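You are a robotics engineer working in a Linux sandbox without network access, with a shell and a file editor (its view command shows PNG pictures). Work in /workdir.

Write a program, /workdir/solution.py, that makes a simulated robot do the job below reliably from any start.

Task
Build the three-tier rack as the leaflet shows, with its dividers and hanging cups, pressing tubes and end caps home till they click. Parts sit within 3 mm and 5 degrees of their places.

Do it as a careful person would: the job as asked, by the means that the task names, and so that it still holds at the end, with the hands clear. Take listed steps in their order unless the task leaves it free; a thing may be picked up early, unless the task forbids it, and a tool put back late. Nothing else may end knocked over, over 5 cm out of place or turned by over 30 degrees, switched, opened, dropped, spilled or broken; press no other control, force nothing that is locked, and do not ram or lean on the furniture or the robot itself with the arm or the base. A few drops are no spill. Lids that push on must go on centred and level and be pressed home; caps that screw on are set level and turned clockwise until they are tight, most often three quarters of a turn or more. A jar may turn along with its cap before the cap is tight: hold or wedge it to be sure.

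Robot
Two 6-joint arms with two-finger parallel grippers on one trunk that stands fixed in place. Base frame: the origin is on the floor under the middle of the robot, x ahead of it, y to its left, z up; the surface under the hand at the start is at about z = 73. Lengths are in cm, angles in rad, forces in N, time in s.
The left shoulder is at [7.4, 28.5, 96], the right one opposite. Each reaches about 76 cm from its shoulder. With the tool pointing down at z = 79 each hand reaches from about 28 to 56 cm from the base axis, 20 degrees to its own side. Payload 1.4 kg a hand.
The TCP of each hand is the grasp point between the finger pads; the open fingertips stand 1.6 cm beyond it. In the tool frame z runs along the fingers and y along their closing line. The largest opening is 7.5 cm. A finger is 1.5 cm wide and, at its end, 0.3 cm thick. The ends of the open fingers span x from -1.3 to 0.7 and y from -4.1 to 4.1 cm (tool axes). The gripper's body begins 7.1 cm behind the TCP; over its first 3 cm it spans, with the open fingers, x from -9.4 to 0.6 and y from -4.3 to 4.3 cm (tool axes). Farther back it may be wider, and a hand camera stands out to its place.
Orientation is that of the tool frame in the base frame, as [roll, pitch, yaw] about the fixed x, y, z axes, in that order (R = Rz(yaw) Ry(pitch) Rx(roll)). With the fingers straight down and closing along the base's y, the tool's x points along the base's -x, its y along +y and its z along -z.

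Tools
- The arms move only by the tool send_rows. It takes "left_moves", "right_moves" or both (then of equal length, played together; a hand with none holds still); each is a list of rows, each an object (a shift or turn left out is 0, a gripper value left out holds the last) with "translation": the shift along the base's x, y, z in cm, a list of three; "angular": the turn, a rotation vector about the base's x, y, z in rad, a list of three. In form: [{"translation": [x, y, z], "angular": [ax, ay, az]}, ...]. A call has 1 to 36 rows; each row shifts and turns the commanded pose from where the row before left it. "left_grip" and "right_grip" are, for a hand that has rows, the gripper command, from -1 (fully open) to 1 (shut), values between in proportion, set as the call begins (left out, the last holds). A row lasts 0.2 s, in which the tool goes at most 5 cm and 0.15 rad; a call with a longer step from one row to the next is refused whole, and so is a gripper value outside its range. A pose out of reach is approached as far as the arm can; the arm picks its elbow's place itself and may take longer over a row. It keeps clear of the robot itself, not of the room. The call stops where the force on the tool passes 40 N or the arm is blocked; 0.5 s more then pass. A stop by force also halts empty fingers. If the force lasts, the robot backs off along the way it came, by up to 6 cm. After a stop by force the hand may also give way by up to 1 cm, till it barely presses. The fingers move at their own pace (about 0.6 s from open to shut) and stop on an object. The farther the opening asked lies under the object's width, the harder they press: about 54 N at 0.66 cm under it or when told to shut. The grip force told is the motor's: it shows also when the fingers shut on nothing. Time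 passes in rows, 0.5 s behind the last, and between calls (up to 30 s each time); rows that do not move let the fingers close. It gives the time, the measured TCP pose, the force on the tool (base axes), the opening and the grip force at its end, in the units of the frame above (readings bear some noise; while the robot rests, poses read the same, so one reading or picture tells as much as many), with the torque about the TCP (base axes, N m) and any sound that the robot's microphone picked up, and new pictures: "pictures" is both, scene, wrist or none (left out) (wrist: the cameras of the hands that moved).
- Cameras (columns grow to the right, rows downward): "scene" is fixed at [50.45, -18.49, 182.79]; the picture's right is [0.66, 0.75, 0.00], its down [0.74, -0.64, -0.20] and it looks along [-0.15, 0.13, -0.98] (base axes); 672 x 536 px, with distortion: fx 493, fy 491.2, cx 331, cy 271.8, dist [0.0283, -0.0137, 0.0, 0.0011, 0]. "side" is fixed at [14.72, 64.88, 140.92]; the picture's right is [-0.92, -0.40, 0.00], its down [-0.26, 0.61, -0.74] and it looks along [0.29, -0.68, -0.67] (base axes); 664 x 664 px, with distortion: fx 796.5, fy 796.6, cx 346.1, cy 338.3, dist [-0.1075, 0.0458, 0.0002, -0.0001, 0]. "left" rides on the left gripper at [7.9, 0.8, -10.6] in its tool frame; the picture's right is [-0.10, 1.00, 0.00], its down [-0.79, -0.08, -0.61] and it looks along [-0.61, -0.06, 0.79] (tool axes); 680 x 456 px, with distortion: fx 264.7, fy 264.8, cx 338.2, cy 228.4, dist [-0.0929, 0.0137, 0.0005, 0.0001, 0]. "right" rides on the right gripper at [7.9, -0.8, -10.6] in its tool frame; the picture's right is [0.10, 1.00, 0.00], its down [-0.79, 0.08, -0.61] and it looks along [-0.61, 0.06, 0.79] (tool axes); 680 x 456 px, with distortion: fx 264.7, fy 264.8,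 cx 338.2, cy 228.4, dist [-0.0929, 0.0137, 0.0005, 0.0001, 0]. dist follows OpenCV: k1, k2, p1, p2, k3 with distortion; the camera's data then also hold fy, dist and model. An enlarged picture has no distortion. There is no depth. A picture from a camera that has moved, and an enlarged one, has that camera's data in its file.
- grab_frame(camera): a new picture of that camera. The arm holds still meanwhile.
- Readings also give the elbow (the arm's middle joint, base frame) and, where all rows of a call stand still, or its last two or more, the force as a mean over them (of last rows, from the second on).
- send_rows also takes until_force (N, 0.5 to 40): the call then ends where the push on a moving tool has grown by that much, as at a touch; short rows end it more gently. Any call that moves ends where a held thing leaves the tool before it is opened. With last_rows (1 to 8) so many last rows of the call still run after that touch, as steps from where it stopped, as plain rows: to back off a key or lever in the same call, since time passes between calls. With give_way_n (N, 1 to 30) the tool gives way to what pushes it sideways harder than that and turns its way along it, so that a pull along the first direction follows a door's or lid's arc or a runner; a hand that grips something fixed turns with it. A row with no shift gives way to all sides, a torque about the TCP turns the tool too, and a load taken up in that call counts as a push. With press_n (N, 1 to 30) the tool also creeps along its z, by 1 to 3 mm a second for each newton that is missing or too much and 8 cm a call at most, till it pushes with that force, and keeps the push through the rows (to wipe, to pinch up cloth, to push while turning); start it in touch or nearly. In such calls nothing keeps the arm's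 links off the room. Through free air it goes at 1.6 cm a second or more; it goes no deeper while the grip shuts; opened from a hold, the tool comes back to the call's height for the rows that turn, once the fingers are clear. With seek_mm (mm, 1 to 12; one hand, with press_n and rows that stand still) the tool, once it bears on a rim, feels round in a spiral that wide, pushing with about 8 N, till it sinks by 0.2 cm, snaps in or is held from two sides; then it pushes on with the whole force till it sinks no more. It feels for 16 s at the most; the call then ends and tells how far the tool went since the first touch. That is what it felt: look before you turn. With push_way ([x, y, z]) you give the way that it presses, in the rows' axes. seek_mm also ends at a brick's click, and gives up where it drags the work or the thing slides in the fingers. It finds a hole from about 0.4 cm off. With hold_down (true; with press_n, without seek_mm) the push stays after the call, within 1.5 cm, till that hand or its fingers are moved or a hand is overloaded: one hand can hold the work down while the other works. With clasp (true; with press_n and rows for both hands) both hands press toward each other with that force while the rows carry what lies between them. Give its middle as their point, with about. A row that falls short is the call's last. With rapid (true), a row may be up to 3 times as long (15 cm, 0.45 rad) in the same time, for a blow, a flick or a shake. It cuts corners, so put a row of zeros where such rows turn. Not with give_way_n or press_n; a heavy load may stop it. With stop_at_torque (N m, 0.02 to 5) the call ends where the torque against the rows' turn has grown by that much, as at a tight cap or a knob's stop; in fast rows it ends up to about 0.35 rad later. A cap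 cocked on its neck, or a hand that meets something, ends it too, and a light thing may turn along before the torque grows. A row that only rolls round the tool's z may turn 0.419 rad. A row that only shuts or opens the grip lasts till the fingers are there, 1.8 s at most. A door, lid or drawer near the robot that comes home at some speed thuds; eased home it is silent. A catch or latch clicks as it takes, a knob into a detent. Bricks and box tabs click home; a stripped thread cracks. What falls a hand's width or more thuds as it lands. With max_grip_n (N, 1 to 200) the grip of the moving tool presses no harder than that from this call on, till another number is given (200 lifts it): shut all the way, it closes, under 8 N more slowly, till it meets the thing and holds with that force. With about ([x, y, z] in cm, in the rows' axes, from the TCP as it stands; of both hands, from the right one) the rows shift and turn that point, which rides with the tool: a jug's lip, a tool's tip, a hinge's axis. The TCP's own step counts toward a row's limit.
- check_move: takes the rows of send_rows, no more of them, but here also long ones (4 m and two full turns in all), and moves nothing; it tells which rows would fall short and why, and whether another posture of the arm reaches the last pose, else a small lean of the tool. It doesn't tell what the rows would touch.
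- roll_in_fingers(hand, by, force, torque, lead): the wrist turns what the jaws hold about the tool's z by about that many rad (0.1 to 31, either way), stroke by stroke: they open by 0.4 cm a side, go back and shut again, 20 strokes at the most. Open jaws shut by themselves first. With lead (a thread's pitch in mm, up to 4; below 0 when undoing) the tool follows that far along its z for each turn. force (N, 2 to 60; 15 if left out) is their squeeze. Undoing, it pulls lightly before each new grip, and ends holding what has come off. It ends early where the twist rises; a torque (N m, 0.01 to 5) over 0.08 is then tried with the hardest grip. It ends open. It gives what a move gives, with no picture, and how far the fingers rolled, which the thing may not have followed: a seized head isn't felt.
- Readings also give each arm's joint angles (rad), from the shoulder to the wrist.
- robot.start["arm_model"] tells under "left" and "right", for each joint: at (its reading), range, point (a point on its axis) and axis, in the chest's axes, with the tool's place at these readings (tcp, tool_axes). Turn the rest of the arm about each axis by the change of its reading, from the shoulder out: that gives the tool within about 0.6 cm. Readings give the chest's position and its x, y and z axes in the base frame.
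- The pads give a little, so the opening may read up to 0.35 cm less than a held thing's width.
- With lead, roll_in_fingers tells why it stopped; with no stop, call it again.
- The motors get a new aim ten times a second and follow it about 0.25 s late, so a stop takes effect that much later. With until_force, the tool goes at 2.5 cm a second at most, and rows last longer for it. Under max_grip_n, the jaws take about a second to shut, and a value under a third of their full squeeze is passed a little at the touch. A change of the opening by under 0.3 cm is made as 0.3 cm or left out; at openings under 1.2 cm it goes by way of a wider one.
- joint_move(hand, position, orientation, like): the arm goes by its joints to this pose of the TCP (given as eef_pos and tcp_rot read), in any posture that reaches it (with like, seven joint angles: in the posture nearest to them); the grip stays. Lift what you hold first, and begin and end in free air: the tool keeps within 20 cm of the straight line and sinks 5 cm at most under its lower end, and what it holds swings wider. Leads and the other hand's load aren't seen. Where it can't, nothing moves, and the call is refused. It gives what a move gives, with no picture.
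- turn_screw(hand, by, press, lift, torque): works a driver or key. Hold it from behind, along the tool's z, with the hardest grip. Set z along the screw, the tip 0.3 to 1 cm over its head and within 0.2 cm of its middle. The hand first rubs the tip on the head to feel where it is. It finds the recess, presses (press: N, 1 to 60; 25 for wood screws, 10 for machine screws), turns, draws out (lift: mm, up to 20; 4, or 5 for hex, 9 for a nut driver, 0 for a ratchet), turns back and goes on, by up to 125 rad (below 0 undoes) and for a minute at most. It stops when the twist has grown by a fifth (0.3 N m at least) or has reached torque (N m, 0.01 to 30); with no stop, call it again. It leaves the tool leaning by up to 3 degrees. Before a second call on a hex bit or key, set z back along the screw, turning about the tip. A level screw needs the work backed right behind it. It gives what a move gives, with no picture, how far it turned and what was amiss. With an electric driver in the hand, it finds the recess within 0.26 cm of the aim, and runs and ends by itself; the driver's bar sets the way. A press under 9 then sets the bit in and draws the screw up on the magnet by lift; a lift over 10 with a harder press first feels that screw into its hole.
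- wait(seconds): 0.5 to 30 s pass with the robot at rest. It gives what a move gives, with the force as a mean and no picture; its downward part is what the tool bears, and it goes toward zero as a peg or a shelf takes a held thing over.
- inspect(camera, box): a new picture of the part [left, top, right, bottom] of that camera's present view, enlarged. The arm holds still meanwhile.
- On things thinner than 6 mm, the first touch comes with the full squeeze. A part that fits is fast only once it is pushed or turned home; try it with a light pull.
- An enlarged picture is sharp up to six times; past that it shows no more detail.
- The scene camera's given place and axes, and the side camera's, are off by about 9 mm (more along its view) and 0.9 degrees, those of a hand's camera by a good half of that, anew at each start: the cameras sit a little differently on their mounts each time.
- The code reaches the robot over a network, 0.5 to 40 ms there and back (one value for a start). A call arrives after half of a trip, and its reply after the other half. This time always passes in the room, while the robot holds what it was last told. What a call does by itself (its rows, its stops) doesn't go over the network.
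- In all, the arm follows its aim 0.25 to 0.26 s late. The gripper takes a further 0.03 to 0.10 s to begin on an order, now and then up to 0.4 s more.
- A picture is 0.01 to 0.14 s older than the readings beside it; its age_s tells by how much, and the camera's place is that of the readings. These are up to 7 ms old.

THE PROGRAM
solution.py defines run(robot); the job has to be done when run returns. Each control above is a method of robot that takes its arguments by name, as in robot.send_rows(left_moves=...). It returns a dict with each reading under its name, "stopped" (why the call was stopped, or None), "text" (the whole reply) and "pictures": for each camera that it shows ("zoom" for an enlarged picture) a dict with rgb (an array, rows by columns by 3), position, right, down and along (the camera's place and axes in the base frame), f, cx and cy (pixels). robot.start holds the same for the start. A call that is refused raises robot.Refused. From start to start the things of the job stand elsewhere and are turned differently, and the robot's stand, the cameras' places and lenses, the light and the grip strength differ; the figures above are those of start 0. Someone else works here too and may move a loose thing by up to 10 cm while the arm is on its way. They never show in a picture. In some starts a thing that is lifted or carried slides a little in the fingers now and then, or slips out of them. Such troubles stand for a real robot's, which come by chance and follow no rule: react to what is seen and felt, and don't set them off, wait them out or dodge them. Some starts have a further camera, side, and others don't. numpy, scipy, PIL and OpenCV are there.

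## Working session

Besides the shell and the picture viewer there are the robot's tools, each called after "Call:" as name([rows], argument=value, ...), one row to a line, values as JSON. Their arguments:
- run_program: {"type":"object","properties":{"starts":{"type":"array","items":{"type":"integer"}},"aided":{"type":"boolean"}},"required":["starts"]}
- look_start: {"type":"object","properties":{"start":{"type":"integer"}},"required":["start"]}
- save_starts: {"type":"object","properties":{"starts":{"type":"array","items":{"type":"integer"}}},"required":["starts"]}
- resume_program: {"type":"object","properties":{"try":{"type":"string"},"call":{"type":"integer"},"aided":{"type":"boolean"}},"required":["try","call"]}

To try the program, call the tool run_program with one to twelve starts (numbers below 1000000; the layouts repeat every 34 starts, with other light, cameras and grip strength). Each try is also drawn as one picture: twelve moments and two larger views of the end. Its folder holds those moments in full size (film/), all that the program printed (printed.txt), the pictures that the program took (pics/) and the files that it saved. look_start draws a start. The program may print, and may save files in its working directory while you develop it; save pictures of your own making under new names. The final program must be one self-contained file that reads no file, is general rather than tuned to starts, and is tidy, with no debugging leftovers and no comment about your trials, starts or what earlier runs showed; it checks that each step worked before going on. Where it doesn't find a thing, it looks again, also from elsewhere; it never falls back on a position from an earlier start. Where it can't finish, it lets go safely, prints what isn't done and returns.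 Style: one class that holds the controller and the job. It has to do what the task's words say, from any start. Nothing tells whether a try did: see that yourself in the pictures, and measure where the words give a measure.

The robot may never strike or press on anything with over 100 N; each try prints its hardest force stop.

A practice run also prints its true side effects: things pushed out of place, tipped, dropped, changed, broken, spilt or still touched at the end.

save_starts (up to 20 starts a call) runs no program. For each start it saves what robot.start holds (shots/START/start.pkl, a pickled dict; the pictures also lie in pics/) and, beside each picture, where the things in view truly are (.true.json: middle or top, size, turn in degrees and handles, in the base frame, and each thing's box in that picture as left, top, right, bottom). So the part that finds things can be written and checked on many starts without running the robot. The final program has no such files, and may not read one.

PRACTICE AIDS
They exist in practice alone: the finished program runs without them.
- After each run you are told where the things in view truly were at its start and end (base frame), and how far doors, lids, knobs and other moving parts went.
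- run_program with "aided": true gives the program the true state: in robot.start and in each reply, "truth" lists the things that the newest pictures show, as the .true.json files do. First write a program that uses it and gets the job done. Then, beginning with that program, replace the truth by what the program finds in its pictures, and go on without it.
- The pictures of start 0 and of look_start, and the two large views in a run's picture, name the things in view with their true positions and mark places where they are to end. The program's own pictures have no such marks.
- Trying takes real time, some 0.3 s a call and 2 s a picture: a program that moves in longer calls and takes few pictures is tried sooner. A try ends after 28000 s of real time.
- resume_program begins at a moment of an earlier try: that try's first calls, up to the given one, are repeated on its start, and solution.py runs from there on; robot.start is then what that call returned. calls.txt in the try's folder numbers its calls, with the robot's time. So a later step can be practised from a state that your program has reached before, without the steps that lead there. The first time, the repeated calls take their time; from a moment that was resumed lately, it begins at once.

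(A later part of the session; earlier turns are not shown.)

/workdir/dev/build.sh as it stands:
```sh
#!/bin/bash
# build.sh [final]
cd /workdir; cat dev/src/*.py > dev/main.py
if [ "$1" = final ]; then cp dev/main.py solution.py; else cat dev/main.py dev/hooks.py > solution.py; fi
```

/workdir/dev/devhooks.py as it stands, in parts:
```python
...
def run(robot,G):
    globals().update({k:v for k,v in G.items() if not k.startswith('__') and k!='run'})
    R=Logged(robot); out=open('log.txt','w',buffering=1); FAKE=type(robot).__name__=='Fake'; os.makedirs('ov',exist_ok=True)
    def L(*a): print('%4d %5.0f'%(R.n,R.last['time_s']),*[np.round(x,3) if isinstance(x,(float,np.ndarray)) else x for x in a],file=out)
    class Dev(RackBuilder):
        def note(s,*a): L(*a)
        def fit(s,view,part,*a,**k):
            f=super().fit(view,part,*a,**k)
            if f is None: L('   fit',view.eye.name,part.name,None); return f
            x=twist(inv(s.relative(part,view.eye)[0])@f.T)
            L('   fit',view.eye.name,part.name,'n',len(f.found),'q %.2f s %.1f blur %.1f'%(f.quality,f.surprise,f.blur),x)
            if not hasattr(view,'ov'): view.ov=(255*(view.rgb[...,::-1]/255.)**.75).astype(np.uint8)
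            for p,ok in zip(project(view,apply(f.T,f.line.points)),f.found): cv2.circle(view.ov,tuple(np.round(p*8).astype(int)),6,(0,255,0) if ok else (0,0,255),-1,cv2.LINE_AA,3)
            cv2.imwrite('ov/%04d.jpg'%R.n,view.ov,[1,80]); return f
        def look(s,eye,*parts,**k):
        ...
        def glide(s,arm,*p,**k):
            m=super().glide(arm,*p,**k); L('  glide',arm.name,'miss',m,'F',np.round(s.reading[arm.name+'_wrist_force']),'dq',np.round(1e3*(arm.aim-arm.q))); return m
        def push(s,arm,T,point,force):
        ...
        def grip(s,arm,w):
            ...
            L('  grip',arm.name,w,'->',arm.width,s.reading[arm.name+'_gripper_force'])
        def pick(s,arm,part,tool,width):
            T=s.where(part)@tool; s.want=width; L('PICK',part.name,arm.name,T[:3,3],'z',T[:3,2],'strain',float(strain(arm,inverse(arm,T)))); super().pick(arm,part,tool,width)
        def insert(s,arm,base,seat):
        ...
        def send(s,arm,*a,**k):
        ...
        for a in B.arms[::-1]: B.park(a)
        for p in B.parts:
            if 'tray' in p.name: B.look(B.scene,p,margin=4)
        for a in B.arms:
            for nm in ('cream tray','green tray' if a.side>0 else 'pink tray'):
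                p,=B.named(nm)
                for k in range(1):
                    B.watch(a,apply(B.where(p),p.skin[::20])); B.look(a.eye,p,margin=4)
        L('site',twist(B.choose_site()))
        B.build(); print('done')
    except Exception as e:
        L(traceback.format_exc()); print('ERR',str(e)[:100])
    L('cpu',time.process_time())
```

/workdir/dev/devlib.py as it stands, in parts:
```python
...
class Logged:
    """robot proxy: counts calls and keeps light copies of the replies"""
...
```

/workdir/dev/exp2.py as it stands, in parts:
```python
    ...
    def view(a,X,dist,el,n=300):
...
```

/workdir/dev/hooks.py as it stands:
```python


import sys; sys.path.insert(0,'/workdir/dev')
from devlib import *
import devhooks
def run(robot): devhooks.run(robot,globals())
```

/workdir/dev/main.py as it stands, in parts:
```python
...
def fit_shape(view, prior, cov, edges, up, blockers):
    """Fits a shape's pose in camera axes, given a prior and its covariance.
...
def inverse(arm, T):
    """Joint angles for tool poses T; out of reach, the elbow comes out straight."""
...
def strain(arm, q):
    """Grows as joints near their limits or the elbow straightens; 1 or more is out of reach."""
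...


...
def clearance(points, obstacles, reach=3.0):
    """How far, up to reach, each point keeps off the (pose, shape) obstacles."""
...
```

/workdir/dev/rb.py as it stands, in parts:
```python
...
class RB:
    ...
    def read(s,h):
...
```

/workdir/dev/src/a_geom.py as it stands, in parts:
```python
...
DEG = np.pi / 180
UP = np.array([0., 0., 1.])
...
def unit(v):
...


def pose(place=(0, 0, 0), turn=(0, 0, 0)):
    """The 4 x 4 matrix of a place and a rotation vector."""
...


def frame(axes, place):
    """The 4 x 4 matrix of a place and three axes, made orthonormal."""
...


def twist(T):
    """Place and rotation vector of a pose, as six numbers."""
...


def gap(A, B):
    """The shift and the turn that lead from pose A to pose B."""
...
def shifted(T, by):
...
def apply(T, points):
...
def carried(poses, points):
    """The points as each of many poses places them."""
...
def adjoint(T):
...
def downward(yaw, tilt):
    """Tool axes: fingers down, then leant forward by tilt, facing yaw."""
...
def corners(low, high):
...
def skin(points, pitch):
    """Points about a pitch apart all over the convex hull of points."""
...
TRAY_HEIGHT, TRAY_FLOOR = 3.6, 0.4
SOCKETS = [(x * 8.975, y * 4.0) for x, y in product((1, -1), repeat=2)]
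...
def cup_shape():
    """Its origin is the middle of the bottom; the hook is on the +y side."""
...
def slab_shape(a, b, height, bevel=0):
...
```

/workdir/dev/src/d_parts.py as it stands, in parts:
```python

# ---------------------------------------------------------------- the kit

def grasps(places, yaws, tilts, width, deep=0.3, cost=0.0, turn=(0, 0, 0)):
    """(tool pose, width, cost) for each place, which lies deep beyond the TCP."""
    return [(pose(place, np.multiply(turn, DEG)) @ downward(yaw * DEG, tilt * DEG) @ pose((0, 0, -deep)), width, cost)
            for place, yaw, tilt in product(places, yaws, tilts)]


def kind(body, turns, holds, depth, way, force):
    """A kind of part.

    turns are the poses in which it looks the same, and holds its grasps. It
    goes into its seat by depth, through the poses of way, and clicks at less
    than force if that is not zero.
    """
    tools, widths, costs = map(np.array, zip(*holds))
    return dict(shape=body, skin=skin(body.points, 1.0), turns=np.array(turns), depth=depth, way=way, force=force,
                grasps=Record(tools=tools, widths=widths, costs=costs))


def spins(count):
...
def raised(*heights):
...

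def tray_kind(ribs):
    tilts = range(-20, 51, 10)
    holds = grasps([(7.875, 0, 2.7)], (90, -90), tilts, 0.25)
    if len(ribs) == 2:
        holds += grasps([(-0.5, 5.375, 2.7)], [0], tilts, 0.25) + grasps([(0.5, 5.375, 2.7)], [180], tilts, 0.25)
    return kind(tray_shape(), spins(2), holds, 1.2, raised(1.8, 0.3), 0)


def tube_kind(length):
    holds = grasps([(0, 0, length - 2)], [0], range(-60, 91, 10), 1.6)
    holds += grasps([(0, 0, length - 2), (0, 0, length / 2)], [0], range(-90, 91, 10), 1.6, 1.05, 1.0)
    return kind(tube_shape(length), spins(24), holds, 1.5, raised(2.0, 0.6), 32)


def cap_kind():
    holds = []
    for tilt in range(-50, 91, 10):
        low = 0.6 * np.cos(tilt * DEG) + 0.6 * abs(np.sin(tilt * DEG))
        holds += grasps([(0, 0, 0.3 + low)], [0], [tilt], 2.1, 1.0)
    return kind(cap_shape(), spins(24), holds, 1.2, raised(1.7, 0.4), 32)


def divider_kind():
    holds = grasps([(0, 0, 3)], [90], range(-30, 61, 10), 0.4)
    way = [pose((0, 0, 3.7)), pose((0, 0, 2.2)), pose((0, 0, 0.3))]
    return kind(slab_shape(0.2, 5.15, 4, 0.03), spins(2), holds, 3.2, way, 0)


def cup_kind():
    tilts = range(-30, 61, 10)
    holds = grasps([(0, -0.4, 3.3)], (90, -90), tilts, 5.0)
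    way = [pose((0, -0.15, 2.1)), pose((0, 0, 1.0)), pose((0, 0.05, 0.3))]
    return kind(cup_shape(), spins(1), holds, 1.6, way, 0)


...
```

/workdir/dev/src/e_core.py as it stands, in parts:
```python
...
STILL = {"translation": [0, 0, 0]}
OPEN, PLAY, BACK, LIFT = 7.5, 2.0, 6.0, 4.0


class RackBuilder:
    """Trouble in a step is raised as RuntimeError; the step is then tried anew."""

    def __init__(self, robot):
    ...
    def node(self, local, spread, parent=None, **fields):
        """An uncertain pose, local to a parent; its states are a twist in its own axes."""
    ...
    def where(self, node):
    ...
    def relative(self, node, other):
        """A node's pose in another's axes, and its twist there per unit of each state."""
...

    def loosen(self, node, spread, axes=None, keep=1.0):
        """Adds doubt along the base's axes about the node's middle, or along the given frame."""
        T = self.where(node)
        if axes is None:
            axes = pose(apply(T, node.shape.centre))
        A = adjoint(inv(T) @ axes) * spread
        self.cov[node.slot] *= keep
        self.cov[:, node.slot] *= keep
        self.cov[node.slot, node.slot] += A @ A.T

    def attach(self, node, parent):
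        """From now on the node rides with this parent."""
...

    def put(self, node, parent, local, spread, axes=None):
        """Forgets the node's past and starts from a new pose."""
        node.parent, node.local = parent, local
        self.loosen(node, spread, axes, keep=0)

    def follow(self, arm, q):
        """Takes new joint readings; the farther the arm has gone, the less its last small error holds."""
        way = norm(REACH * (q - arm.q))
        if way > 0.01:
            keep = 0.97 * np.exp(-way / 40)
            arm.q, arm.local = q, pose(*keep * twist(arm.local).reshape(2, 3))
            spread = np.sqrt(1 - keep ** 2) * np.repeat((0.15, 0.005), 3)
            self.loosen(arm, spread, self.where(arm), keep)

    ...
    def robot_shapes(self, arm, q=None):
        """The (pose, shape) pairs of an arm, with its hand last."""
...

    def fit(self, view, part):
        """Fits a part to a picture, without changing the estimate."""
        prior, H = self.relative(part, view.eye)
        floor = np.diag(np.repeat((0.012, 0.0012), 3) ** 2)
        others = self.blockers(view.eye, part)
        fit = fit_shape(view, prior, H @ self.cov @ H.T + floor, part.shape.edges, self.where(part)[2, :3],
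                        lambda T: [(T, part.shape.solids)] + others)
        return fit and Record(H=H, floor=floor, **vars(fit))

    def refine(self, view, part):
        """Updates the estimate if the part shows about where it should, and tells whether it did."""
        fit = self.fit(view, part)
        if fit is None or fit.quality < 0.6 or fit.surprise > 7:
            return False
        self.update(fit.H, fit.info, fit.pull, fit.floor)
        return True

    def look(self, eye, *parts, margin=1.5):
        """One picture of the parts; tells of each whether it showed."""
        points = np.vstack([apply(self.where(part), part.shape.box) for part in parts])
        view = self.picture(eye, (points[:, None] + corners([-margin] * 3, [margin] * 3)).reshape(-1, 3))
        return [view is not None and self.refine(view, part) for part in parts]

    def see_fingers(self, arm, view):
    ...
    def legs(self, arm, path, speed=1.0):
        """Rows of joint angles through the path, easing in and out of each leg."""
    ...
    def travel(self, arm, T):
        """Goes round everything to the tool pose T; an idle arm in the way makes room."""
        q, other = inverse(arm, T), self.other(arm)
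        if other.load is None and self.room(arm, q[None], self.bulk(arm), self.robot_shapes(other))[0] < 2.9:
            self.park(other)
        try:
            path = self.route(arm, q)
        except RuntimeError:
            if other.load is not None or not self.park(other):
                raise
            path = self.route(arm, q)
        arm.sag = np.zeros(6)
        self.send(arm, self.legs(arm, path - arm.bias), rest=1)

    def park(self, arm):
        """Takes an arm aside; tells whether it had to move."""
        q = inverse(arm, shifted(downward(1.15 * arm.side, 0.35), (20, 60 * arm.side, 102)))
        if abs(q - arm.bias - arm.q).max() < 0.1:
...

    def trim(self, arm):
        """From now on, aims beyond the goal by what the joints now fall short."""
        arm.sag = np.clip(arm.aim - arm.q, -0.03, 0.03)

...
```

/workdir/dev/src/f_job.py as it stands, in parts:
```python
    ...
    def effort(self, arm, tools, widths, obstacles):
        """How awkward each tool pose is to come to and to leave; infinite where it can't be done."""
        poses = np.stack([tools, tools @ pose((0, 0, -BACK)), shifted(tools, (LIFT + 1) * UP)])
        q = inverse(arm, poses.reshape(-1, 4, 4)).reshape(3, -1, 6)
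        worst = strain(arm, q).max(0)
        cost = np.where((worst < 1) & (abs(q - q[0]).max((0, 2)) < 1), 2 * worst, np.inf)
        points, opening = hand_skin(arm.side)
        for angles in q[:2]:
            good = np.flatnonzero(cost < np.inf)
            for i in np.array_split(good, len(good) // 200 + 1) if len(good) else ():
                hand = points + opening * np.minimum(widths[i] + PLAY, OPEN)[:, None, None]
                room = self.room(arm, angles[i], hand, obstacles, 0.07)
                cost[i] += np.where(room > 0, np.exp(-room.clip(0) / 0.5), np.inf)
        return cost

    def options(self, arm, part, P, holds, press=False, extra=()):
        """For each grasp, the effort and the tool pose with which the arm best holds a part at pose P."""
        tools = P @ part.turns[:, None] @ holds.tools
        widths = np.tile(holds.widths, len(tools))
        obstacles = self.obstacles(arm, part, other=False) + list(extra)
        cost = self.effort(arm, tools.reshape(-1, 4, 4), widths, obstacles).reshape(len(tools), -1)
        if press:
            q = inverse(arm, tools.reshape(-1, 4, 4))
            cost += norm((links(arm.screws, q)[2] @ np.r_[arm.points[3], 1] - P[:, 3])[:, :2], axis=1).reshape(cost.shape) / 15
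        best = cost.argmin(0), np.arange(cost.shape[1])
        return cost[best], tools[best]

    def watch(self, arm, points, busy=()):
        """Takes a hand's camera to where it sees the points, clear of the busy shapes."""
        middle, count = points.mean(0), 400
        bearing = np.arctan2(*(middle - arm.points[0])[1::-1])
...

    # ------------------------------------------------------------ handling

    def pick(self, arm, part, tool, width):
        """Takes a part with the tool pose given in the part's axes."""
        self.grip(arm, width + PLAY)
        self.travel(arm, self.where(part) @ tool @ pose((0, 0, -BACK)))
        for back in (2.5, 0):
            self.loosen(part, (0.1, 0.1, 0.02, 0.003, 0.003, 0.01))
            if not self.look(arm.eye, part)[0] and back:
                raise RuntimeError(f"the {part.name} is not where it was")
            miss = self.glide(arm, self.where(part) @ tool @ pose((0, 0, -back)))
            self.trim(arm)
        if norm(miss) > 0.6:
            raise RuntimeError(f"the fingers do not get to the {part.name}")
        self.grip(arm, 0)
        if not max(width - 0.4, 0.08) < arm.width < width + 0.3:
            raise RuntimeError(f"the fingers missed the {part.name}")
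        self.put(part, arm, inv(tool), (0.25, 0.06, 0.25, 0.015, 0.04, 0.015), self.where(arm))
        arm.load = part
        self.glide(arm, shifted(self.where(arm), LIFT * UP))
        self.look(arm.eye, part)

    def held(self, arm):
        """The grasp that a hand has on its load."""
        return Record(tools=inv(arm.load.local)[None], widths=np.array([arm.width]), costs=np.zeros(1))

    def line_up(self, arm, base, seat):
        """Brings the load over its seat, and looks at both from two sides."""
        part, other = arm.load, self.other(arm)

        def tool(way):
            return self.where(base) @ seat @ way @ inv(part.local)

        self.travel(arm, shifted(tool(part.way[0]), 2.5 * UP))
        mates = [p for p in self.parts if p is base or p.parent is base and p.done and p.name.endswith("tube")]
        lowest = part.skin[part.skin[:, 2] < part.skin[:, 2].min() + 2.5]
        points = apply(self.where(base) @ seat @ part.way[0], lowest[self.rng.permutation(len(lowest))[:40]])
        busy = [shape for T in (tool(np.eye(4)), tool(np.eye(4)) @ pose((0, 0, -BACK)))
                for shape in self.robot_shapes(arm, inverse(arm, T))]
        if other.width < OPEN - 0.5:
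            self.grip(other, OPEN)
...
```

View /workdir/dev/g.png

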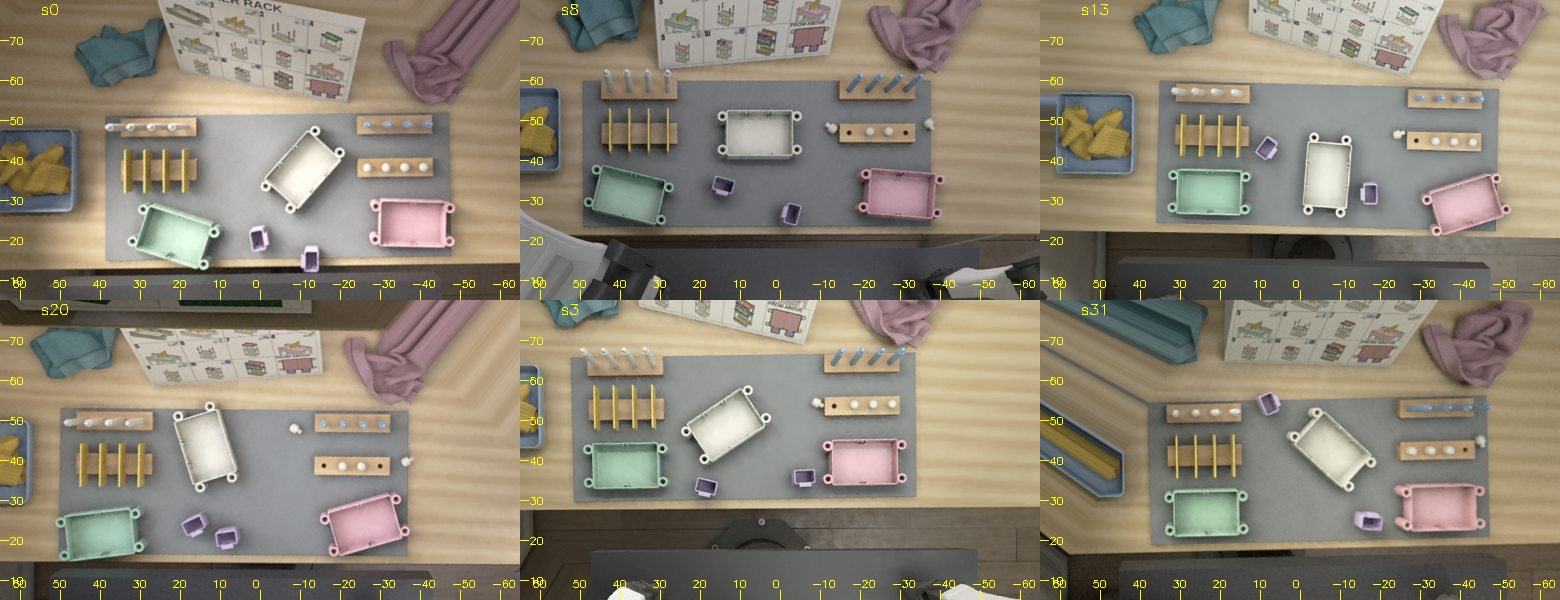

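```bash
cd /workdir
python3 - <<'E'
import re
p='/workdir/dev/src/d_parts.py'
s=open(p).read()
s=s.replace('''    return [(pose(place, np.multiply(turn, DEG)) @ downward(yaw * DEG, tilt * DEG) @ pose((0, 0, -deep)), width, cost)
            for place, yaw, tilt in product(places, yaws, tilts)]''','''    return [(pose(place, np.multiply(turn, DEG)) @ downward(yaw * DEG, tilt * DEG) @ pose((0, 0, -deep)),
             width, cost + ((tilt - 15) / 60) ** 2) for place, yaw, tilt in product(places, yaws, tilts)]''')
s=s.replace('''    way = [pose((0, 0, 3.7)), pose((0, 0, 2.2)), pose((0, 0, 0.3))]
    return kind(slab_shape(0.2, 5.15, 4, 0.03), spins(2), holds, 3.2, way, 0)''','''    way = [pose((0, -y, z), (tilt * DEG, 0, 0)) @ pose((0, 5.15, 0)) for y, z, tilt in
           ((5.0, 3.8, 7), (5.0, 2.2, 7), (5.35, 2.2, 7), (5.35, 2.0, 0), (5.15, 0.2, 0))]
    return kind(slab_shape(0.2, 5.15, 4, 0.03), spins(2), holds, way, 0)''')
s=s.replace('''def divider_kind():
''','''def divider_kind():
    """It has little play, so one corner goes in first and feels for the wall."""
''')
s=s.replace('def kind(body, turns, holds, depth, way, force):','def kind(body, turns, holds, way, force):')
s=s.replace('''goes into its seat by depth, through the poses of way, and clicks at less
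    than force if that is not zero.''','''goes into its seat through the poses of way, and clicks at less than force
    if that is not zero.''')
s=s.replace('depth=depth, way=way','way=way')
s=s.replace('holds, 1.2, raised(1.8, 0.3), 0)','holds, raised(1.9, 0.2), 0)').replace('holds, 1.5, raised(2.0, 0.6), 32)','holds, raised(2.1, 0.6), 32)').replace('holds, 1.2, raised(1.7, 0.4), 32)','holds, raised(1.8, 0.4), 32)')
s=s.replace('''    holds = grasps([(0, -0.4, 3.3)], (90, -90), tilts, 5.0)
    way = [pose((0, -0.15, 2.1)), pose((0, 0, 1.0)), pose((0, 0.05, 0.3))]
    return kind(cup_shape(), spins(1), holds, 1.6, way, 0)''','''    holds = grasps([(0, -0.3, 3.5)], (90, -90), tilts, 5.0)
    holds += grasps([(-0.6, -1.575, 4.0)], [0], tilts, 0.25, cost=0.5)
    holds += grasps([(0.6, -1.575, 4.0)], [180], tilts, 0.25, cost=0.5)
    way = [pose(place) for place in ((0, -0.5, 2.3), (0, 0.1, 2.2), (0, 0.1, 0.9), (0, 0, 0.1))]
    return kind(cup_shape(), spins(1), holds, way, 0)''')
open(p,'w').write(s)

p='/workdir/dev/src/e_core.py'
s=open(p).read()
s=s.replace('''    def loosen(self, node, spread, axes=None, keep=1.0):
        """Adds doubt along the base's axes about the node's middle, or along the given frame."""
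        T = self.where(node)
        if axes is None:
            axes = pose(apply(T, node.shape.centre))
        A = adjoint(inv(T) @ axes) * spread
        self.cov[node.slot] *= keep
        self.cov[:, node.slot] *= keep
        self.cov[node.slot, node.slot] += A @ A.T
''','''    def doubt(self, node, spread):
        """A covariance from spreads along the tool's axes, or the base's about the node's middle."""
        T, arm = self.where(node), node.parent or node
        axes = pose(apply(T, node.shape.centre)) if arm.bias is None else self.where(arm)
        A = adjoint(inv(T) @ axes) * spread
        return A @ A.T

    def loosen(self, node, spread, keep=1.0):
        self.cov[node.slot] *= keep
        self.cov[:, node.slot] *= keep
        self.cov[node.slot, node.slot] += self.doubt(node, spread)
''')
s=s.replace('''    def put(self, node, parent, local, spread, axes=None):''','''    def put(self, node, parent, local, spread):''').replace('self.loosen(node, spread, axes, keep=0)','self.loosen(node, spread, keep=0)').replace('self.loosen(arm, spread, self.where(arm), keep)','self.loosen(arm, spread, keep)')
s=s.replace('''    def fit(self, view, part):
        """Fits a part to a picture, without changing the estimate."""''','''    def fit(self, view, part, spread=0):
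        """Fits a part to a picture with some more doubt, without changing the estimate."""''')
s=s.replace('''        fit = fit_shape(view, prior, H @ self.cov @ H.T + floor, part.shape.edges, self.where(part)[2, :3],
                        lambda T: [(T, part.shape.solids)] + others)''','''        fit = fit_shape(view, prior, H @ self.cov @ H.T + floor + self.doubt(part, spread), part.shape.edges,
                        self.where(part)[2, :3], lambda T: [(T, part.shape.solids)] + others)''')
s=s.replace('''        fit = self.fit(view, part)
        if fit is None or fit.quality < 0.6 or fit.surprise > 7:
            return False
''','''        fit = self.fit(view, part)
        if fit is None:
            return False
        if fit.quality < 0.8 or fit.surprise > 4:
            spread = SHIFTED if part.parent is self.table else SLIPPED
            wide = self.fit(view, part, spread)
            if wide and wide.quality > max(fit.quality + (0.08 if fit.surprise < 4 else -0.02), 0.6):
                self.loosen(part, spread)
                fit = wide
        if fit.quality < 0.55 or fit.surprise > 7:
            return False
''')
s=s.replace('''OPEN, PLAY, BACK, LIFT = 7.5, 2.0, 6.0, 4.0
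''','''OPEN, PLAY, BACK, LIFT = 7.5, 2.0, 6.0, 4.0
RESTING = 0.2, 0.2, 0.01, 0.002, 0.002, 0.02
SHIFTED = 0.8, 0.8, 0.1, 0.01, 0.01, 0.1
SLIPPED = 0.4, 0.3, 0.4, 0.04, 0.08, 0.04
SEATED = 0.02, 0.02, 0.02, 0.005, 0.005, 0.005
''')
s=s.replace('''        self.send(arm, self.legs(arm, path - arm.bias), rest=1)

    def park''','''        self.send(arm, self.legs(arm, path - arm.bias), rest=1)
        if arm.load:
            self.loosen(arm.load, (0.1, 0.03, 0.1, 0.005, 0.02, 0.005))

    def park''')
s=s.replace('''    def trim(self, arm):''','''    def withdraw(self, arm):
        """Lifts a load clear, or opens the fingers a little and draws them back."""
        arm.sag = np.zeros(6)
        if arm.load:
            self.glide(arm, shifted(self.where(arm), LIFT * UP))
        else:
            self.grip(arm, arm.width + PLAY)
            self.glide(arm, self.where(arm) @ pose((0, 0, -BACK)))

    def trim(self, arm):''')
open(p,'w').write(s)

p='/workdir/dev/src/f_job.py'
s=open(p).read()
a=s.index('    def options(self'); b=s.index('    def watch(self')
s=s[:a]+'''    def options(self, arm, part, poses, holds, extra=()):
        """For each pose of a part and each grasp, the least effort of an arm and the tool pose for it."""
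        tools = np.array(poses)[:, None] @ part.turns[:, None, None] @ holds.tools
        widths = np.broadcast_to(holds.widths, tools.shape[:3]).ravel()
        obstacles = self.obstacles(arm, part, other=False) + list(extra)
        cost = self.effort(arm, tools.reshape(-1, 4, 4), widths, obstacles).reshape(tools.shape[:3])
        best = cost.argmin(0), *np.indices(cost.shape[1:])
        return cost[best], tools[best]

    def holds(self, arm, part):
        """The grasps that an arm has or can get on a part, with their effort."""
        if part.parent is arm:
            return Record(tools=inv(part.local)[None], widths=np.array([arm.width]), costs=np.zeros(1))
        if arm.load or self.other(arm).load:
            return Record(tools=np.zeros((0, 4, 4)), widths=np.zeros(0), costs=np.zeros(0))
        (cost,), (tools,) = self.options(arm, part, [self.where(part)], part.grasps)
        good = cost < np.inf
        return Record(tools=inv(self.where(part)) @ tools[good], widths=part.grasps.widths[good],
                      costs=(cost + part.grasps.costs)[good])

    def moves(self, part, goals):
        """For each goal, the best way of taking a part there with one grasp."""
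        best = [Record(cost=np.inf)] * len(goals)
        for arm in self.arms:
            holds = self.holds(arm, part)
            if len(holds.costs):
                costs, tools = self.options(arm, part, goals, holds)
                for k, cost in enumerate(costs + holds.costs):
                    i = cost.argmin()
                    if cost[i] < best[k].cost:
                        best[k] = Record(cost=cost[i], arm=arm, part=part, tool=holds.tools[i], width=holds.widths[i],
                                         goal=tools[k, i] @ inv(holds.tools[i]))
        return best

    def onward(self, part, spots, goal, extra=()):
        """The effort of taking a part from each spot to the goal; high if that needs a further stop."""
        best = np.full(len(spots), np.inf)
        for arm in self.arms:
            taking = self.options(arm, part, spots, part.grasps, extra)[0] + part.grasps.costs
            placing = self.options(arm, part, [goal], part.grasps, extra)[0]
            best = np.minimum(best, (taking + np.minimum(placing, 10)).min(1))
        return best

    def stopover(self, part, goal, extra=()):
        """A move to a free spot on the mat from which the part can go on to the goal."""
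        low, high = self.mat
        places = self.rng.uniform((*low, 0), (*high, 2 * np.pi), (1500, 3))
        spots = np.array([pose((x, y, 0), yaw * UP) for x, y, yaw in places])
        spots = self.where(self.table) @ spots @ lying(part, self.where(part))
        others = [(self.where(p), p.shape) for p in self.parts if p is not part] + self.fences + list(extra)
        room = clearance(carried(spots, part.skin[::3]), others, 4).min(1)
        keep = np.flatnonzero(room > 2)[:600 // len(part.turns)]
        moves = self.moves(part, spots[keep])
        keep, moves = zip(*sorted(zip(keep, moves), key=lambda pair: pair[1].cost)[:200 // len(part.turns) + 8])
        costs = self.onward(part, spots[list(keep)], goal, extra) + [move.cost for move in moves]
        costs += (4 - room[list(keep)]) / 2
        if costs.min() == np.inf:
            raise RuntimeError(f"no grasp takes the {part.name} to its place")
        return moves[costs.argmin()]

'''+s[b:s.index('    # ------------------------------------------------------------ handling')]+'''    # ------------------------------------------------------------ handling

    def pick(self, move):
        """Takes the part of a move, unless it is held already."""
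        arm, part = move.arm, move.part
        if arm.load is part:
            return
        self.grip(arm, move.width + PLAY)
        self.travel(arm, self.where(part) @ move.tool @ pose((0, 0, -BACK)))
        shown = [p for p in self.parts if p is part.parent] + [part]
        for back in (2.5, 0):
            self.loosen(part, (0.1, 0.1, 0.02, 0.003, 0.003, 0.01))
            if not self.look(arm.eye, *shown)[-1] and back:
                raise RuntimeError(f"the {part.name} is not where it was")
            miss = self.glide(arm, self.where(part) @ move.tool @ pose((0, 0, -back)))
            self.trim(arm)
        if norm(miss) > 0.6:
            raise RuntimeError(f"the fingers do not get to the {part.name}")
        self.grip(arm, 0)
        if not max(move.width - 0.4, 0.08) < arm.width < move.width + 0.3:
            raise RuntimeError(f"the fingers missed the {part.name}")
        self.put(part, arm, inv(move.tool), (0.25, 0.06, 0.25, 0.015, 0.04, 0.015))
        arm.load = part
        self.withdraw(arm)
        self.look(arm.eye, part)

    def release(self, arm, base):
        part, arm.load = arm.load, None
        self.attach(part, base)
        self.loosen(part, (0.1, 0.1, 0.1, 0.02, 0.02, 0.02))
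        self.withdraw(arm)

    def shift(self, move):
        """Takes a part to another spot on the mat."""
        self.pick(move)
        arm, part = move.arm, move.part
        self.travel(arm, shifted(move.goal @ inv(part.local), 3 * UP))
        self.look(arm.eye, part)
        self.glide(arm, shifted(move.goal @ inv(part.local), UP))
        self.trim(arm)
        self.glide(arm, shifted(move.goal @ inv(part.local), -0.15 * UP), pace=0.3)
        self.release(arm, self.table)
        self.put(part, self.table, inv(self.where(self.table)) @ move.goal, 2 * np.array(RESTING))
        if not self.look(arm.eye, part)[0]:
            raise RuntimeError(f"the {part.name} is not where it was put")

    def fetch(self, name, goal):
        """The best move of such a part to the goal, after turning it on the mat if need be."""
        parts = [arm.load for arm in self.arms if arm.load] or self.named(name)
        for _ in range(3):
            move = min((self.moves(part, [goal])[0] for part in parts), key=lambda move: move.cost)
            if move.cost < np.inf:
                return move
            self.shift(self.stopover(parts[0], goal))
        raise RuntimeError(f"no grasp takes the {name} to its place")

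    def line_up(self, arm, base, seat):
        """Brings the load over its seat, and looks at both from two sides."""
        part, other = arm.load, self.other(arm)

        def tool(way):
            return self.where(base) @ seat @ way @ inv(part.local)

        self.travel(arm, shifted(tool(part.way[0]), 2.5 * UP))
        mates = [p for p in self.parts if p is base or p.parent is base and p.name.endswith("tube")]
        lowest = part.skin[part.skin[:, 2] < part.skin[:, 2].min() + 2.5]
        points = apply(self.where(base) @ seat @ part.way[0], lowest[self.rng.permutation(len(lowest))[:40]])
        busy = [shape for T in (tool(np.eye(4)), tool(np.eye(4)) @ pose((0, 0, -BACK)))
                for shape in self.robot_shapes(arm, inverse(arm, T))]
        if other.width < OPEN - 0.5:
            self.grip(other, OPEN)
        self.watch(other, points, busy)
        self.loosen(self.base, (0.1, 0.1, 0, 0, 0, 0.01))
        for _ in range(4):
            seen = np.array([self.look(eye, *mates, part) for eye in (arm.eye, other.eye)]).any(0)
            if not (seen[-1] and seen[:-1].any()):
                raise RuntimeError(f"the {part.name} or its seat does not show")
            if norm(gap(tool(part.way[0]), self.where(arm))[0] * (1, 1, 0.5)) < 0.25:
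                break
            self.glide(arm, tool(part.way[0]), pace=0.6)
            self.trim(arm)
        return tool

    def insert(self, arm, base, seat):
        """Sets the load into its seat and presses it home."""
        part = arm.load
        tool = self.line_up(arm, base, seat)
        for way in part.way[1:]:
            if self.glide(arm, tool(way), pace=0.3)[2] > 0.5:
                raise RuntimeError(f"the {part.name} does not go in")
        arm.sag = np.zeros(6)
        point = (self.where(base) @ seat)[:3, 3]
        way = unit(0.08 * unit((self.where(base)[:3, 3] - point) * (1, 1, 0)) * (part.force > 0) - UP)
        for force in np.arange(4, part.force + 5, 4):
            height = max(gap(tool(np.eye(4)), self.where(arm))[0][2], 0)
            self.push(arm, tool(pose(height * UP)), point, force * way)
            if self.clicked():
                break
        self.push(arm, tool(np.eye(4)), point, 0 * UP)
        self.release(arm, base)

    def clicked(self):
        return "click" in self.reading["text"]

    def install(self, name, base, seat):
        """Brings a part of that name into a seat of the base, and checks that it sits there."""
        move = self.fetch(name, self.where(base) @ seat)
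        arm, part, seat = move.arm, move.part, inv(self.where(base)) @ move.goal
        self.pick(move)
        self.insert(arm, base, seat)
        for eye in (arm.eye, self.other(arm).eye):
            self.look(eye, base, part)
        shift, turn = gap(seat, part.local)
        self.note("seated", part.name, shift, turn)
        part.done = True
        return part

    def attempt(self, step, *args):
        """Runs a step; after trouble it gets clear, finds the parts anew and tries again."""
        for left in reversed(range(4)):
            try:
                return step(*args)
            except RuntimeError as trouble:
                self.note("TROUBLE", trouble)
                if not left:
                    raise
                for arm in self.arms:
                    try:
                        self.withdraw(arm)
                    except RuntimeError:
                        pass

    # ------------------------------------------------------------ the job

    def named(self, name):
        return [part for part in self.parts if part.name == name and not part.done]

    def choose_site(self):
        """Where the rack stands free of the other parts and both arms reach its top."""
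        low, high = self.mat
        sites = np.array([pose((max(low[0], 34), y, self.where(self.table)[2, 3]), np.pi / 2 * UP)
                          for y in np.arange(low[1], high[1])])
        others = [(self.where(part), part.shape) for part in self.parts if part.name not in ("cream tray", "cup")]
        room = clearance(carried(sites, self.base.skin[::3]), others, 5).min(1)
        return sites[(abs(sites[:, 1, 3]) - 3 * room).argmin()]

    def stow(self, cup, site):
        """Moves a cup if it is in the rack's way, or the rack would be in the way of getting it."""
        rack = [(site, shape([], corners((-10.2, -5.5, 0), (10.2, 5.5, 3 * TRAY_HEIGHT + 17.5))))]
        goal = site @ pose((0, 0, 2 * TRAY_HEIGHT + 17.5)) @ HOOKS[0]
        if (clearance(apply(self.where(cup), cup.skin), rack).min() < 2
                or self.onward(cup, [self.where(cup)], goal, rack)[0] == np.inf):
            self.shift(self.stopover(cup, goal, rack))

    def lay_base(self, site):
        self.shift(self.fetch("cream tray", site))
        self.base.done = True

    def build(self):
        self.base, = self.named("cream tray")
        places = np.array([self.where(part)[:2, 3] for part in self.parts if part.name != "cup"])
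        self.mat = places.min(0), places.max(0)
        site = self.choose_site()
        for cup in self.named("cup"):
            self.attempt(self.stow, cup, site)
        self.attempt(self.lay_base, site)
        base = self.base
        for ribs, post, length, tray in (((-2.7, 2.7), "white tube", 10, "green tray"),
                                         ([0], "blue tube", 7.5, "pink tray"), ([0], "cap", 0, None)):
            for x in ribs:
                self.attempt(self.install, "divider", base, pose((x, 0, TRAY_FLOOR)))
            reach = self.arms[post != "white tube"].points[0]
            for x, y in sorted(SOCKETS, key=lambda s: -norm(apply(self.where(base), (*s, 0)) - reach)):
                self.attempt(self.install, post, base, pose((x, y, TRAY_HEIGHT)))
            if tray:
                base = self.attempt(self.install, tray, base, pose((0, 0, TRAY_HEIGHT + length)))
        for hook in HOOKS:
            self.attempt(self.install, "cup", base, pose(turn=np.pi * UP * (self.where(base)[0, 1] > 0)) @ hook)
        for arm in self.arms:
            self.park(arm)
'''
open(p,'w').write(s)
p='/workdir/dev/src/d_parts.py'
s=open(p).read()
s=s.replace('''def kind(body, turns, holds, way, force):''','''def kind(body, turns, holds, way, force, rest=np.eye(4)):''').replace('''    if that is not zero.''','''    if that is not zero. By itself it lies on the mat as rest has it.''').replace('way=way, force=force,\n','way=way, force=force,\n                rest=rest,\n')
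s=s.replace('raised(2.1, 0.6), 32)','raised(2.1, 0.6), 32, on_side(0.8, length / 2))').replace('raised(1.8, 0.4), 32)','raised(1.8, 0.4), 32, on_side(1.05, 0.6))').replace('spins(2), holds, way, 0)','spins(2), holds, way, 0, on_side(0.2, 2))')
s=s.replace('''def tray_kind''','''def on_side(radius, middle):
    return pose((-middle, 0, radius), (0, np.pi / 2, 0))


def tray_kind''',1)
s=s.replace('''# ---------------------------------------------------------------- the kit
''','''# ---------------------------------------------------------------- the kit

HOOKS = [pose((x, 7.2, TRAY_HEIGHT - 4.62), np.pi * UP) for x in (-4, 4)]

''')
open(p,'w').write(s)
p='/workdir/dev/src/f_job.py'
s=open(p).read()
s=s.replace('lying(part, self.where(part))','part.rest')
open(p,'w').write(s)

p='/workdir/dev/devhooks.py'
s=open(p).read()
s=s.replace('''        def pick(s,arm,part,tool,width):
            T=s.where(part)@tool; s.want=width; L('PICK',part.name,arm.name,T[:3,3],'z',T[:3,2],'strain',float(strain(arm,inverse(arm,T)))); super().pick(arm,part,tool,width)''','''        def pick(s,m):
            T=s.where(m.part)@m.tool; s.want=m.width; L('PICK',m.part.name,m.arm.name,T[:3,3],'z',T[:3,2],'strain',float(strain(m.arm,inverse(m.arm,T))),'cost',m.cost,'w',m.width,'to',twist(m.goal)); super().pick(m)''')
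s=s.replace('''        L('site',twist(B.choose_site()))
''','')
s=s.replace('''            m=super().glide(arm,*p,**k); L(''','''            a0=arm.aim.copy(); m=super().glide(arm,*p,**k); print(json.dumps([arm.name,bool(arm.load) and arm.load.name,(arm.aim-a0).tolist(),(arm.aim-arm.q).tolist(),arm.q.tolist()]),file=fr); L(''')
s=s.replace("R=Logged(robot);","R=Logged(robot); fr=open('fric.txt','w',buffering=1);")
s=s.replace('''x=twist(inv(s.relative(part,view.eye)[0])@f.T)
            L('   fit',view.eye.name,part.name,''','''x=twist(inv(s.relative(part,view.eye)[0])@f.T)
            L('   fit'+'W'*bool(a),view.eye.name,part.name,''')
open(p,'w').write(s)
E
dev/build.sh; for n in 0 2; do python3 dev/fake.py $n; grep -E "PICK|INSERT|TROUBLE|Error" /tmp/fake_start$n/log.txt | cut -c1-190; done
```

```text
done
cpu 15.625372648239136 sim 971.6000000000016
   6    32 PICK cup left [23.768 -1.151 77.382] z [ 0.059 -0.337 -0.94 ] strain 0.0 cost 0.208 w 5.0 to [48.855 -3.365 73.6   -0.    -0.    -2.007]
  17    53 PICK cup right [ 18.216 -15.924  77.86 ] z [-0.5    0.009 -0.866] strain 0.0 cost 2.087 w 0.25 to [ 32.278 -23.24   73.6    -0.      0.     -0.456]
  28    70 PICK cream tray right [ 46.217 -17.708  76.595] z [ 0.116  0.129 -0.985] strain 0.0 cost 0.179 w 0.25 to [34.    -6.9   73.6    0.    -0.    -1.571]
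  41    98 PICK divider left [40.448 16.1   77.495] z [ 0.174 -0.    -0.985] strain 0.0 cost 0.344 w 0.4 to [34.    -4.2   74.    -0.     0.     1.571]
  47   109 INSERT divider left [33.948 -4.2   77.295] z [ 0.174 -0.    -0.985] strain 0.0
  60   138 PICK divider left [40.448 20.7   77.495] z [ 0.174 -0.    -0.985] strain 0.0 cost 0.344 w 0.4 to [34.    -9.6   74.    -0.     0.     1.571]
  66   147 INSERT divider left [33.948 -9.6   77.295] z [ 0.174 -0.    -0.985] strain 0.0
  77   171 PICK white tube left [50.961 30.045 83.66 ] z [ 0.129 -0.483 -0.866] strain 0.0 cost 0.144 w 1.6 to [ 38.    -15.875  77.2    -0.     -0.      0.262]
  84   186 INSERT white tube left [ 37.925 -15.745  85.46 ] z [ 0.25  -0.433 -0.866] strain 0.0
 100   219 PICK white tube left [50.961 25.445 83.66 ] z [ 0.129 -0.483 -0.866] strain 0.0 cost 0.143 w 1.6 to [ 30.    -15.875  77.2    -0.     -0.     -0.524]
 106   230 INSERT white tube left [ 30.039 -15.73   85.46 ] z [-0.129 -0.483 -0.866] strain 0.0
 123   268 PICK white tube left [50.973 20.799 83.682] z [ 0.089 -0.33  -0.94 ] strain 0.0 cost 0.117 w 1.6 to [38.     2.075 77.2   -0.    -0.    -0.524]
 129   278 INSERT white tube left [38.027  2.174 85.482] z [-0.089 -0.33  -0.94 ] strain 0.0
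 144   300 PICK white tube left [50.897 16.1   83.682] z [ 0.342  0.    -0.94 ] strain 0.0 cost 0.088 w 1.6 to [30.     2.075 77.2   -0.     0.    -1.571]
 150   311 INSERT white tube left [30.     2.178 85.482] z [-0.    -0.342 -0.94 ] strain 0.0
 165   334 PICK green tray right [22.178 11.305 76.56 ] z [-0.473  0.163 -0.866] strain 0.074 cost 1.187 w 0.25 to [34.    -6.9   87.2    0.    -0.    -1.571]
 173   356 INSERT green tray right [33.85   0.975 90.16 ] z [ 0.5   -0.    -0.866] strain 0.0
 182   375 PICK divider left [40.35 25.3  77.46] z [ 0.5   -0.    -0.866] strain 0.0 cost 0.436 w 0.4 to [33.995 -6.899 87.599  0.    -0.     1.571]
 188   385 INSERT divider left [33.845 -6.899 90.859] z [ 0.5    0.    -0.866] strain 0.0
 201   419 PICK blue tube right [ 50.961 -27.955  81.16 ] z [ 0.129 -0.483 -0.866] strain 0.0 cost 0.143 w 1.6 to [37.995  2.076 90.799  0.    -0.     1.571]
 208   434 INSERT blue tube right [37.85   2.038 96.559] z [ 0.483  0.129 -0.866] strain 0.0
 226   476 PICK blue tube right [ 50.961 -32.555  81.16 ] z [ 0.129 -0.483 -0.866] strain 0.0 cost 0.143 w 1.6 to [29.995  2.076 90.799  0.    -0.     1.571]
 232   487 INSERT blue tube right [29.85   2.038 96.559] z [ 0.483  0.129 -0.866] strain 0.0
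 247   512 PICK blue tube right [ 51.    -41.797  81.182] z [-0.    -0.342 -0.94 ] strain 0.0 cost 0.099 w 1.6 to [ 37.995 -15.874  90.799   0.     -0.      2.094]
 253   524 INSERT blue tube right [ 37.907 -15.925  96.581] z [ 0.296  0.171 -0.94 ] strain 0.0
 269   554 PICK blue tube right [ 50.897 -37.3    81.182] z [ 0.342  0.    -0.94 ] strain 0.0 cost 0.117 w 1.6 to [ 29.995 -15.874  90.799   0.     -0.      0.524]
 275   564 INSERT blue tube right [ 29.907 -15.925  96.581] z [ 0.296  0.171 -0.94 ] strain 0.0
 293   603 PICK pink tray right [ 26.575 -46.665  76.56 ] z [ 0.5   -0.017 -0.866] strain 0.001 cost 1.127 w 0.25 to [33.995 -6.899 98.299  0.    -0.     1.571]
 299   615 INSERT pink tray right [ 33.845 -14.774 101.259] z [ 0.5    0.    -0.866] strain 0.0
 308   644 PICK divider left [40.27  29.9   77.393] z [ 0.766 -0.    -0.643] strain 0.065 cost 1.767 w 0.4 to [33.992 -6.896 98.698 -0.    -0.     1.571]
 314   655 INSERT divider left [ 33.762  -6.896 101.891] z [ 0.766  0.    -0.643] strain 0.0
 326   680 PICK cap right [ 40.5   -41.257  77.311] z [-0.    -0.643 -0.766] strain 0.0 cost 0.899 w 2.1 to [ 37.992   2.079 101.898  -0.     -0.      2.88 ]
 332   690 INSERT cap right [ 37.826   1.458 103.81 ] z [ 0.166  0.621 -0.766] strain 0.0
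 351   736 PICK cap right [ 40.334 -28.721  77.311] z [ 0.166  0.621 -0.766] strain 0.0 cost 0.961 w 2.1 to [ 29.992   2.079 101.898   0.     -0.     -0.785]
 357   747 INSERT cap right [ 29.436   1.758 103.81 ] z [ 0.557  0.321 -0.766] strain 0.0
 374   787 PICK cap right [ 40.179 -37.857  77.311] z [ 0.321  0.557 -0.766] strain 0.0 cost 0.873 w 2.1 to [ 37.992 -15.871 101.898   0.     -0.     -1.047]
 380   799 INSERT cap right [ 37.349 -15.871 103.81 ] z [ 0.643  0.    -0.766] strain 0.0
 396   829 PICK cap right [ 40.179 -33.257  77.311] z [ 0.321  0.557 -0.766] strain 0.0 cost 1.071 w 2.1 to [ 29.992 -15.871 101.898   0.     -0.     -0.785]
 402   840 INSERT cap right [ 29.371 -16.037 103.81 ] z [ 0.621  0.166 -0.766] strain 0.0
 417   865 PICK cup right [ 32.045 -23.716  77.293] z [ 0.338  0.688 -0.643] strain 0.036 cost 0.893 w 5.0 to [ 26.792 -10.896  97.278   0.     -0.     -1.571]
 423   876 INSERT cup right [ 26.262 -10.896 100.971] z [ 0.766  0.    -0.643] strain 0.0
 436   913 PICK cup left [47.762 -1.981 77.83 ] z [-0.271 -0.583 -0.766] strain 0.027 cost 1.64 w 0.25 to [26.792 -2.896 97.278  0.    -0.    -1.571]
 442   924 INSERT cup left [ 25.217  -2.103 101.508] z [ 0.    -0.643 -0.766] strain 0.0
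ERR the left arm does not reach that far
cpu 4.498863458633423 sim 619.8000000000005
   7    30 PICK cup right [ 36.016 -14.195  77.36 ] z [ 0.485  0.121 -0.866] strain 0.0 cost 0.339 w 5.0 to [ 64.445 -24.665  73.6     0.     -0.     -1.136]
  18    49 PICK cream tray right [ 52.211 -24.593  76.595] z [ 0.168 -0.045 -0.985] strain 0.0 cost 0.179 w 0.25 to [41.5   -7.9   73.6   -0.     0.     1.571]
  29    65 PICK divider left [55.35 24.9  77.46] z [ 0.5   -0.    -0.866] strain 0.0 cost 0.436 w 0.4 to [ 41.5   -10.6    74.     -0.      0.      1.571]
  35    73 INSERT divider left [ 41.35 -10.6   77.26] z [ 0.5   -0.    -0.866] strain 0.0
  47    98 PICK divider left [55.397 20.3   77.482] z [ 0.342 -0.    -0.94 ] strain 0.0 cost 0.375 w 0.4 to [41.5   -5.2   74.    -0.     0.     1.571]
  53   107 INSERT divider left [41.397 -5.2   77.282] z [ 0.342 -0.    -0.94 ] strain 0.0
  63   124 PICK white tube left [65.778 24.959 83.593] z [ 0.74  -0.198 -0.643] strain 0.0 cost 0.439 w 1.6 to [ 45.5   -16.875  77.2    -0.      0.     -1.047]
  69   134 INSERT white tube left [ 45.441 -16.653  85.393] z [ 0.198 -0.74  -0.643] strain 0.0
  85   168 PICK white tube left [65.814 20.35  83.63 ] z [ 0.621 -0.166 -0.766] strain 0.0 cost 0.295 w 1.6 to [ 37.5   -16.875  77.2    -0.     -0.     -1.309]
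  91   178 INSERT white tube left [ 37.5   -16.682  85.43 ] z [-0.    -0.643 -0.766] strain 0.0
 108   214 PICK white tube left [65.814 15.75  83.63 ] z [ 0.621 -0.166 -0.766] strain 0.0 cost 0.391 w 1.6 to [45.5    1.075 77.2   -0.    -0.    -1.309]
 114   224 INSERT white tube left [45.5    1.268 85.43 ] z [-0.    -0.643 -0.766] strain 0.0
 130   253 PICK white tube left [65.77  11.1   83.593] z [ 0.766  0.    -0.643] strain 0.0 cost 0.421 w 1.6 to [37.5    1.075 77.2   -0.     0.    -1.833]
 136   264 INSERT white tube left [37.559  1.297 85.393] z [-0.198 -0.74  -0.643] strain 0.0
 154   306 PICK green tray left [41.397 25.875 76.582] z [ 0.342  0.    -0.94 ] strain 0.0 cost 0.187 w 0.25 to [41.5   -7.9   87.2   -0.    -0.    -1.571]
 160   317 INSERT green tray left [41.397 -0.025 90.182] z [ 0.342 -0.    -0.94 ] strain 0.0
 170   344 PICK divider left [55.307 15.7   77.43 ] z [ 0.643 -0.    -0.766] strain 0.0 cost 0.525 w 0.4 to [41.499 -7.9   87.6    0.    -0.     1.571]
 176   354 INSERT divider left [41.306 -7.9   90.83 ] z [ 0.643  0.    -0.766] strain 0.0
 187   378 PICK blue tube right [ 65.833 -33.004  81.13 ] z [ 0.557 -0.321 -0.766] strain 0.0 cost 0.278 w 1.6 to [45.499  1.075 90.8    0.     0.     0.524]
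 193   390 INSERT blue tube right [45.306  1.075 96.53 ] z [ 0.643  0.    -0.766] strain 0.0
 211   425 PICK blue tube right [ 65.833 -37.604  81.13 ] z [ 0.557 -0.321 -0.766] strain 0.0 cost 0.278 w 1.6 to [37.499  1.075 90.8    0.     0.     0.524]
 217   437 INSERT blue tube right [37.306  1.075 96.53 ] z [ 0.643  0.    -0.766] strain 0.0
 233   471 PICK blue tube right [ 65.833 -42.204  81.13 ] z [ 0.557 -0.321 -0.766] strain 0.0 cost 0.286 w 1.6 to [ 45.499 -16.875  90.8     0.      0.      0.   ]
 239   484 INSERT blue tube right [ 45.332 -16.779  96.53 ] z [ 0.557 -0.321 -0.766] strain 0.0
 254   509 PICK blue tube right [ 65.814 -46.85   81.13 ] z [ 0.621 -0.166 -0.766] strain 0.0 cost 0.345 w 1.6 to [ 37.499 -16.875  90.8     0.      0.      0.   ]
 260   519 INSERT blue tube right [ 37.312 -16.825  96.53 ] z [ 0.621 -0.166 -0.766] strain 0.0
 276   548 PICK pink tray right [ 41.35  -47.875  76.56 ] z [ 0.5    0.    -0.866] strain 0.0 cost 0.216 w 0.25 to [41.499 -7.9   98.3    0.     0.    -1.571]
 282   558 INSERT pink tray right [ 41.349 -15.775 101.26 ] z [ 0.5    0.    -0.866] strain 0.0
 292   589 PICK divider left [55.27  11.1   77.393] z [ 0.766 -0.    -0.643] strain 0.0 cost 2.068 w 0.4 to [41.498 -7.894 98.701 -0.    -0.     1.571]
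 298   600 INSERT divider left [ 41.268  -7.894 101.894] z [ 0.766  0.    -0.643] strain 0.0
 301   612 TROUBLE the left arm does not reach that far
 303   615 PICK divider left [ 40.589  -6.571 107.458] z [ 0.682  0.    -0.731] strain 3.486 cost 0.773 w 0.4 to [41.498 -7.894 98.701 -0.    -0.     1.571]
 303   615 INSERT divider left [ 41.268  -7.894 101.894] z [ 0.766  0.    -0.643] strain 0.0
 304   616 TROUBLE the left arm does not reach that far
 305   617 PICK divider left [ 40.589  -6.571 107.458] z [ 0.682  0.    -0.731] strain 3.486 cost 0.773 w 0.4 to [41.498 -7.894 98.701 -0.    -0.     1.571]
 305   617 INSERT divider left [ 41.268  -7.894 101.894] z [ 0.766  0.    -0.643] strain 0.0
 306   618 TROUBLE the left arm does not reach that far
 307   619 PICK divider left [ 40.589  -6.571 107.458] z [ 0.682  0.    -0.731] strain 3.486 cost 0.773 w 0.4 to [41.498 -7.894 98.701 -0.    -0.     1.571]
 307   619 INSERT divider left [ 41.268  -7.894 101.894] z [ 0.766  0.    -0.643] strain 0.0
 308   620 TROUBLE the left arm does not reach that far
    T=s.where(base)@seat@inv(arm.load.local); L('INSERT',arm.load.name,arm.name,T[:3,3],'z',T[:3,2],'strain',float(strain(arm,inverse(arm,T)))); super().insert(arm,base,seat)
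    raise RuntimeError(f"the {arm.name} arm does not reach that far")
RuntimeError: the left arm does not reach that far
```

```bash
cd /workdir; python3 - <<'E'
p='/workdir/dev/src/f_job.py'
s=open(p).read()
s=s.replace("shifted(tools, (LIFT + 1) * UP)","shifted(tools, BACK * UP)").replace("shifted(tool(part.way[0]), 2.5 * UP)","shifted(tool(part.way[0]), 1.8 * UP)")
s=s.replace('''        return sites[(abs(sites[:, 1, 3]) - 3 * room).argmin()]''','''        return sites[(abs(sites[:, 1, 3] + 1) + 2 * np.exp(3 - room)).argmin()]''')
open(p,'w').write(s)
p='/workdir/dev/src/d_parts.py'
s=open(p).read()
s=s.replace('''    holds = grasps([(0, 0, 3)], [90], range(-30, 61, 10), 0.4)
''','''    holds = grasps([(0, 0, 3)], [90], range(-30, 61, 10), 0.4)
    holds += grasps([(0, -2.5, 3)], [90], range(20, 61, 10), 0.4, cost=0.5)
''')
open(p,'w').write(s)
E
dev/build.sh; for n in 2 3; do python3 dev/fake.py $n; done
```

```text
ERR no grasp takes the divider to its place
cpu 4.792932987213135 sim 586.6000000000012
done
cpu 15.403729438781738 sim 1014.8999999999995
```

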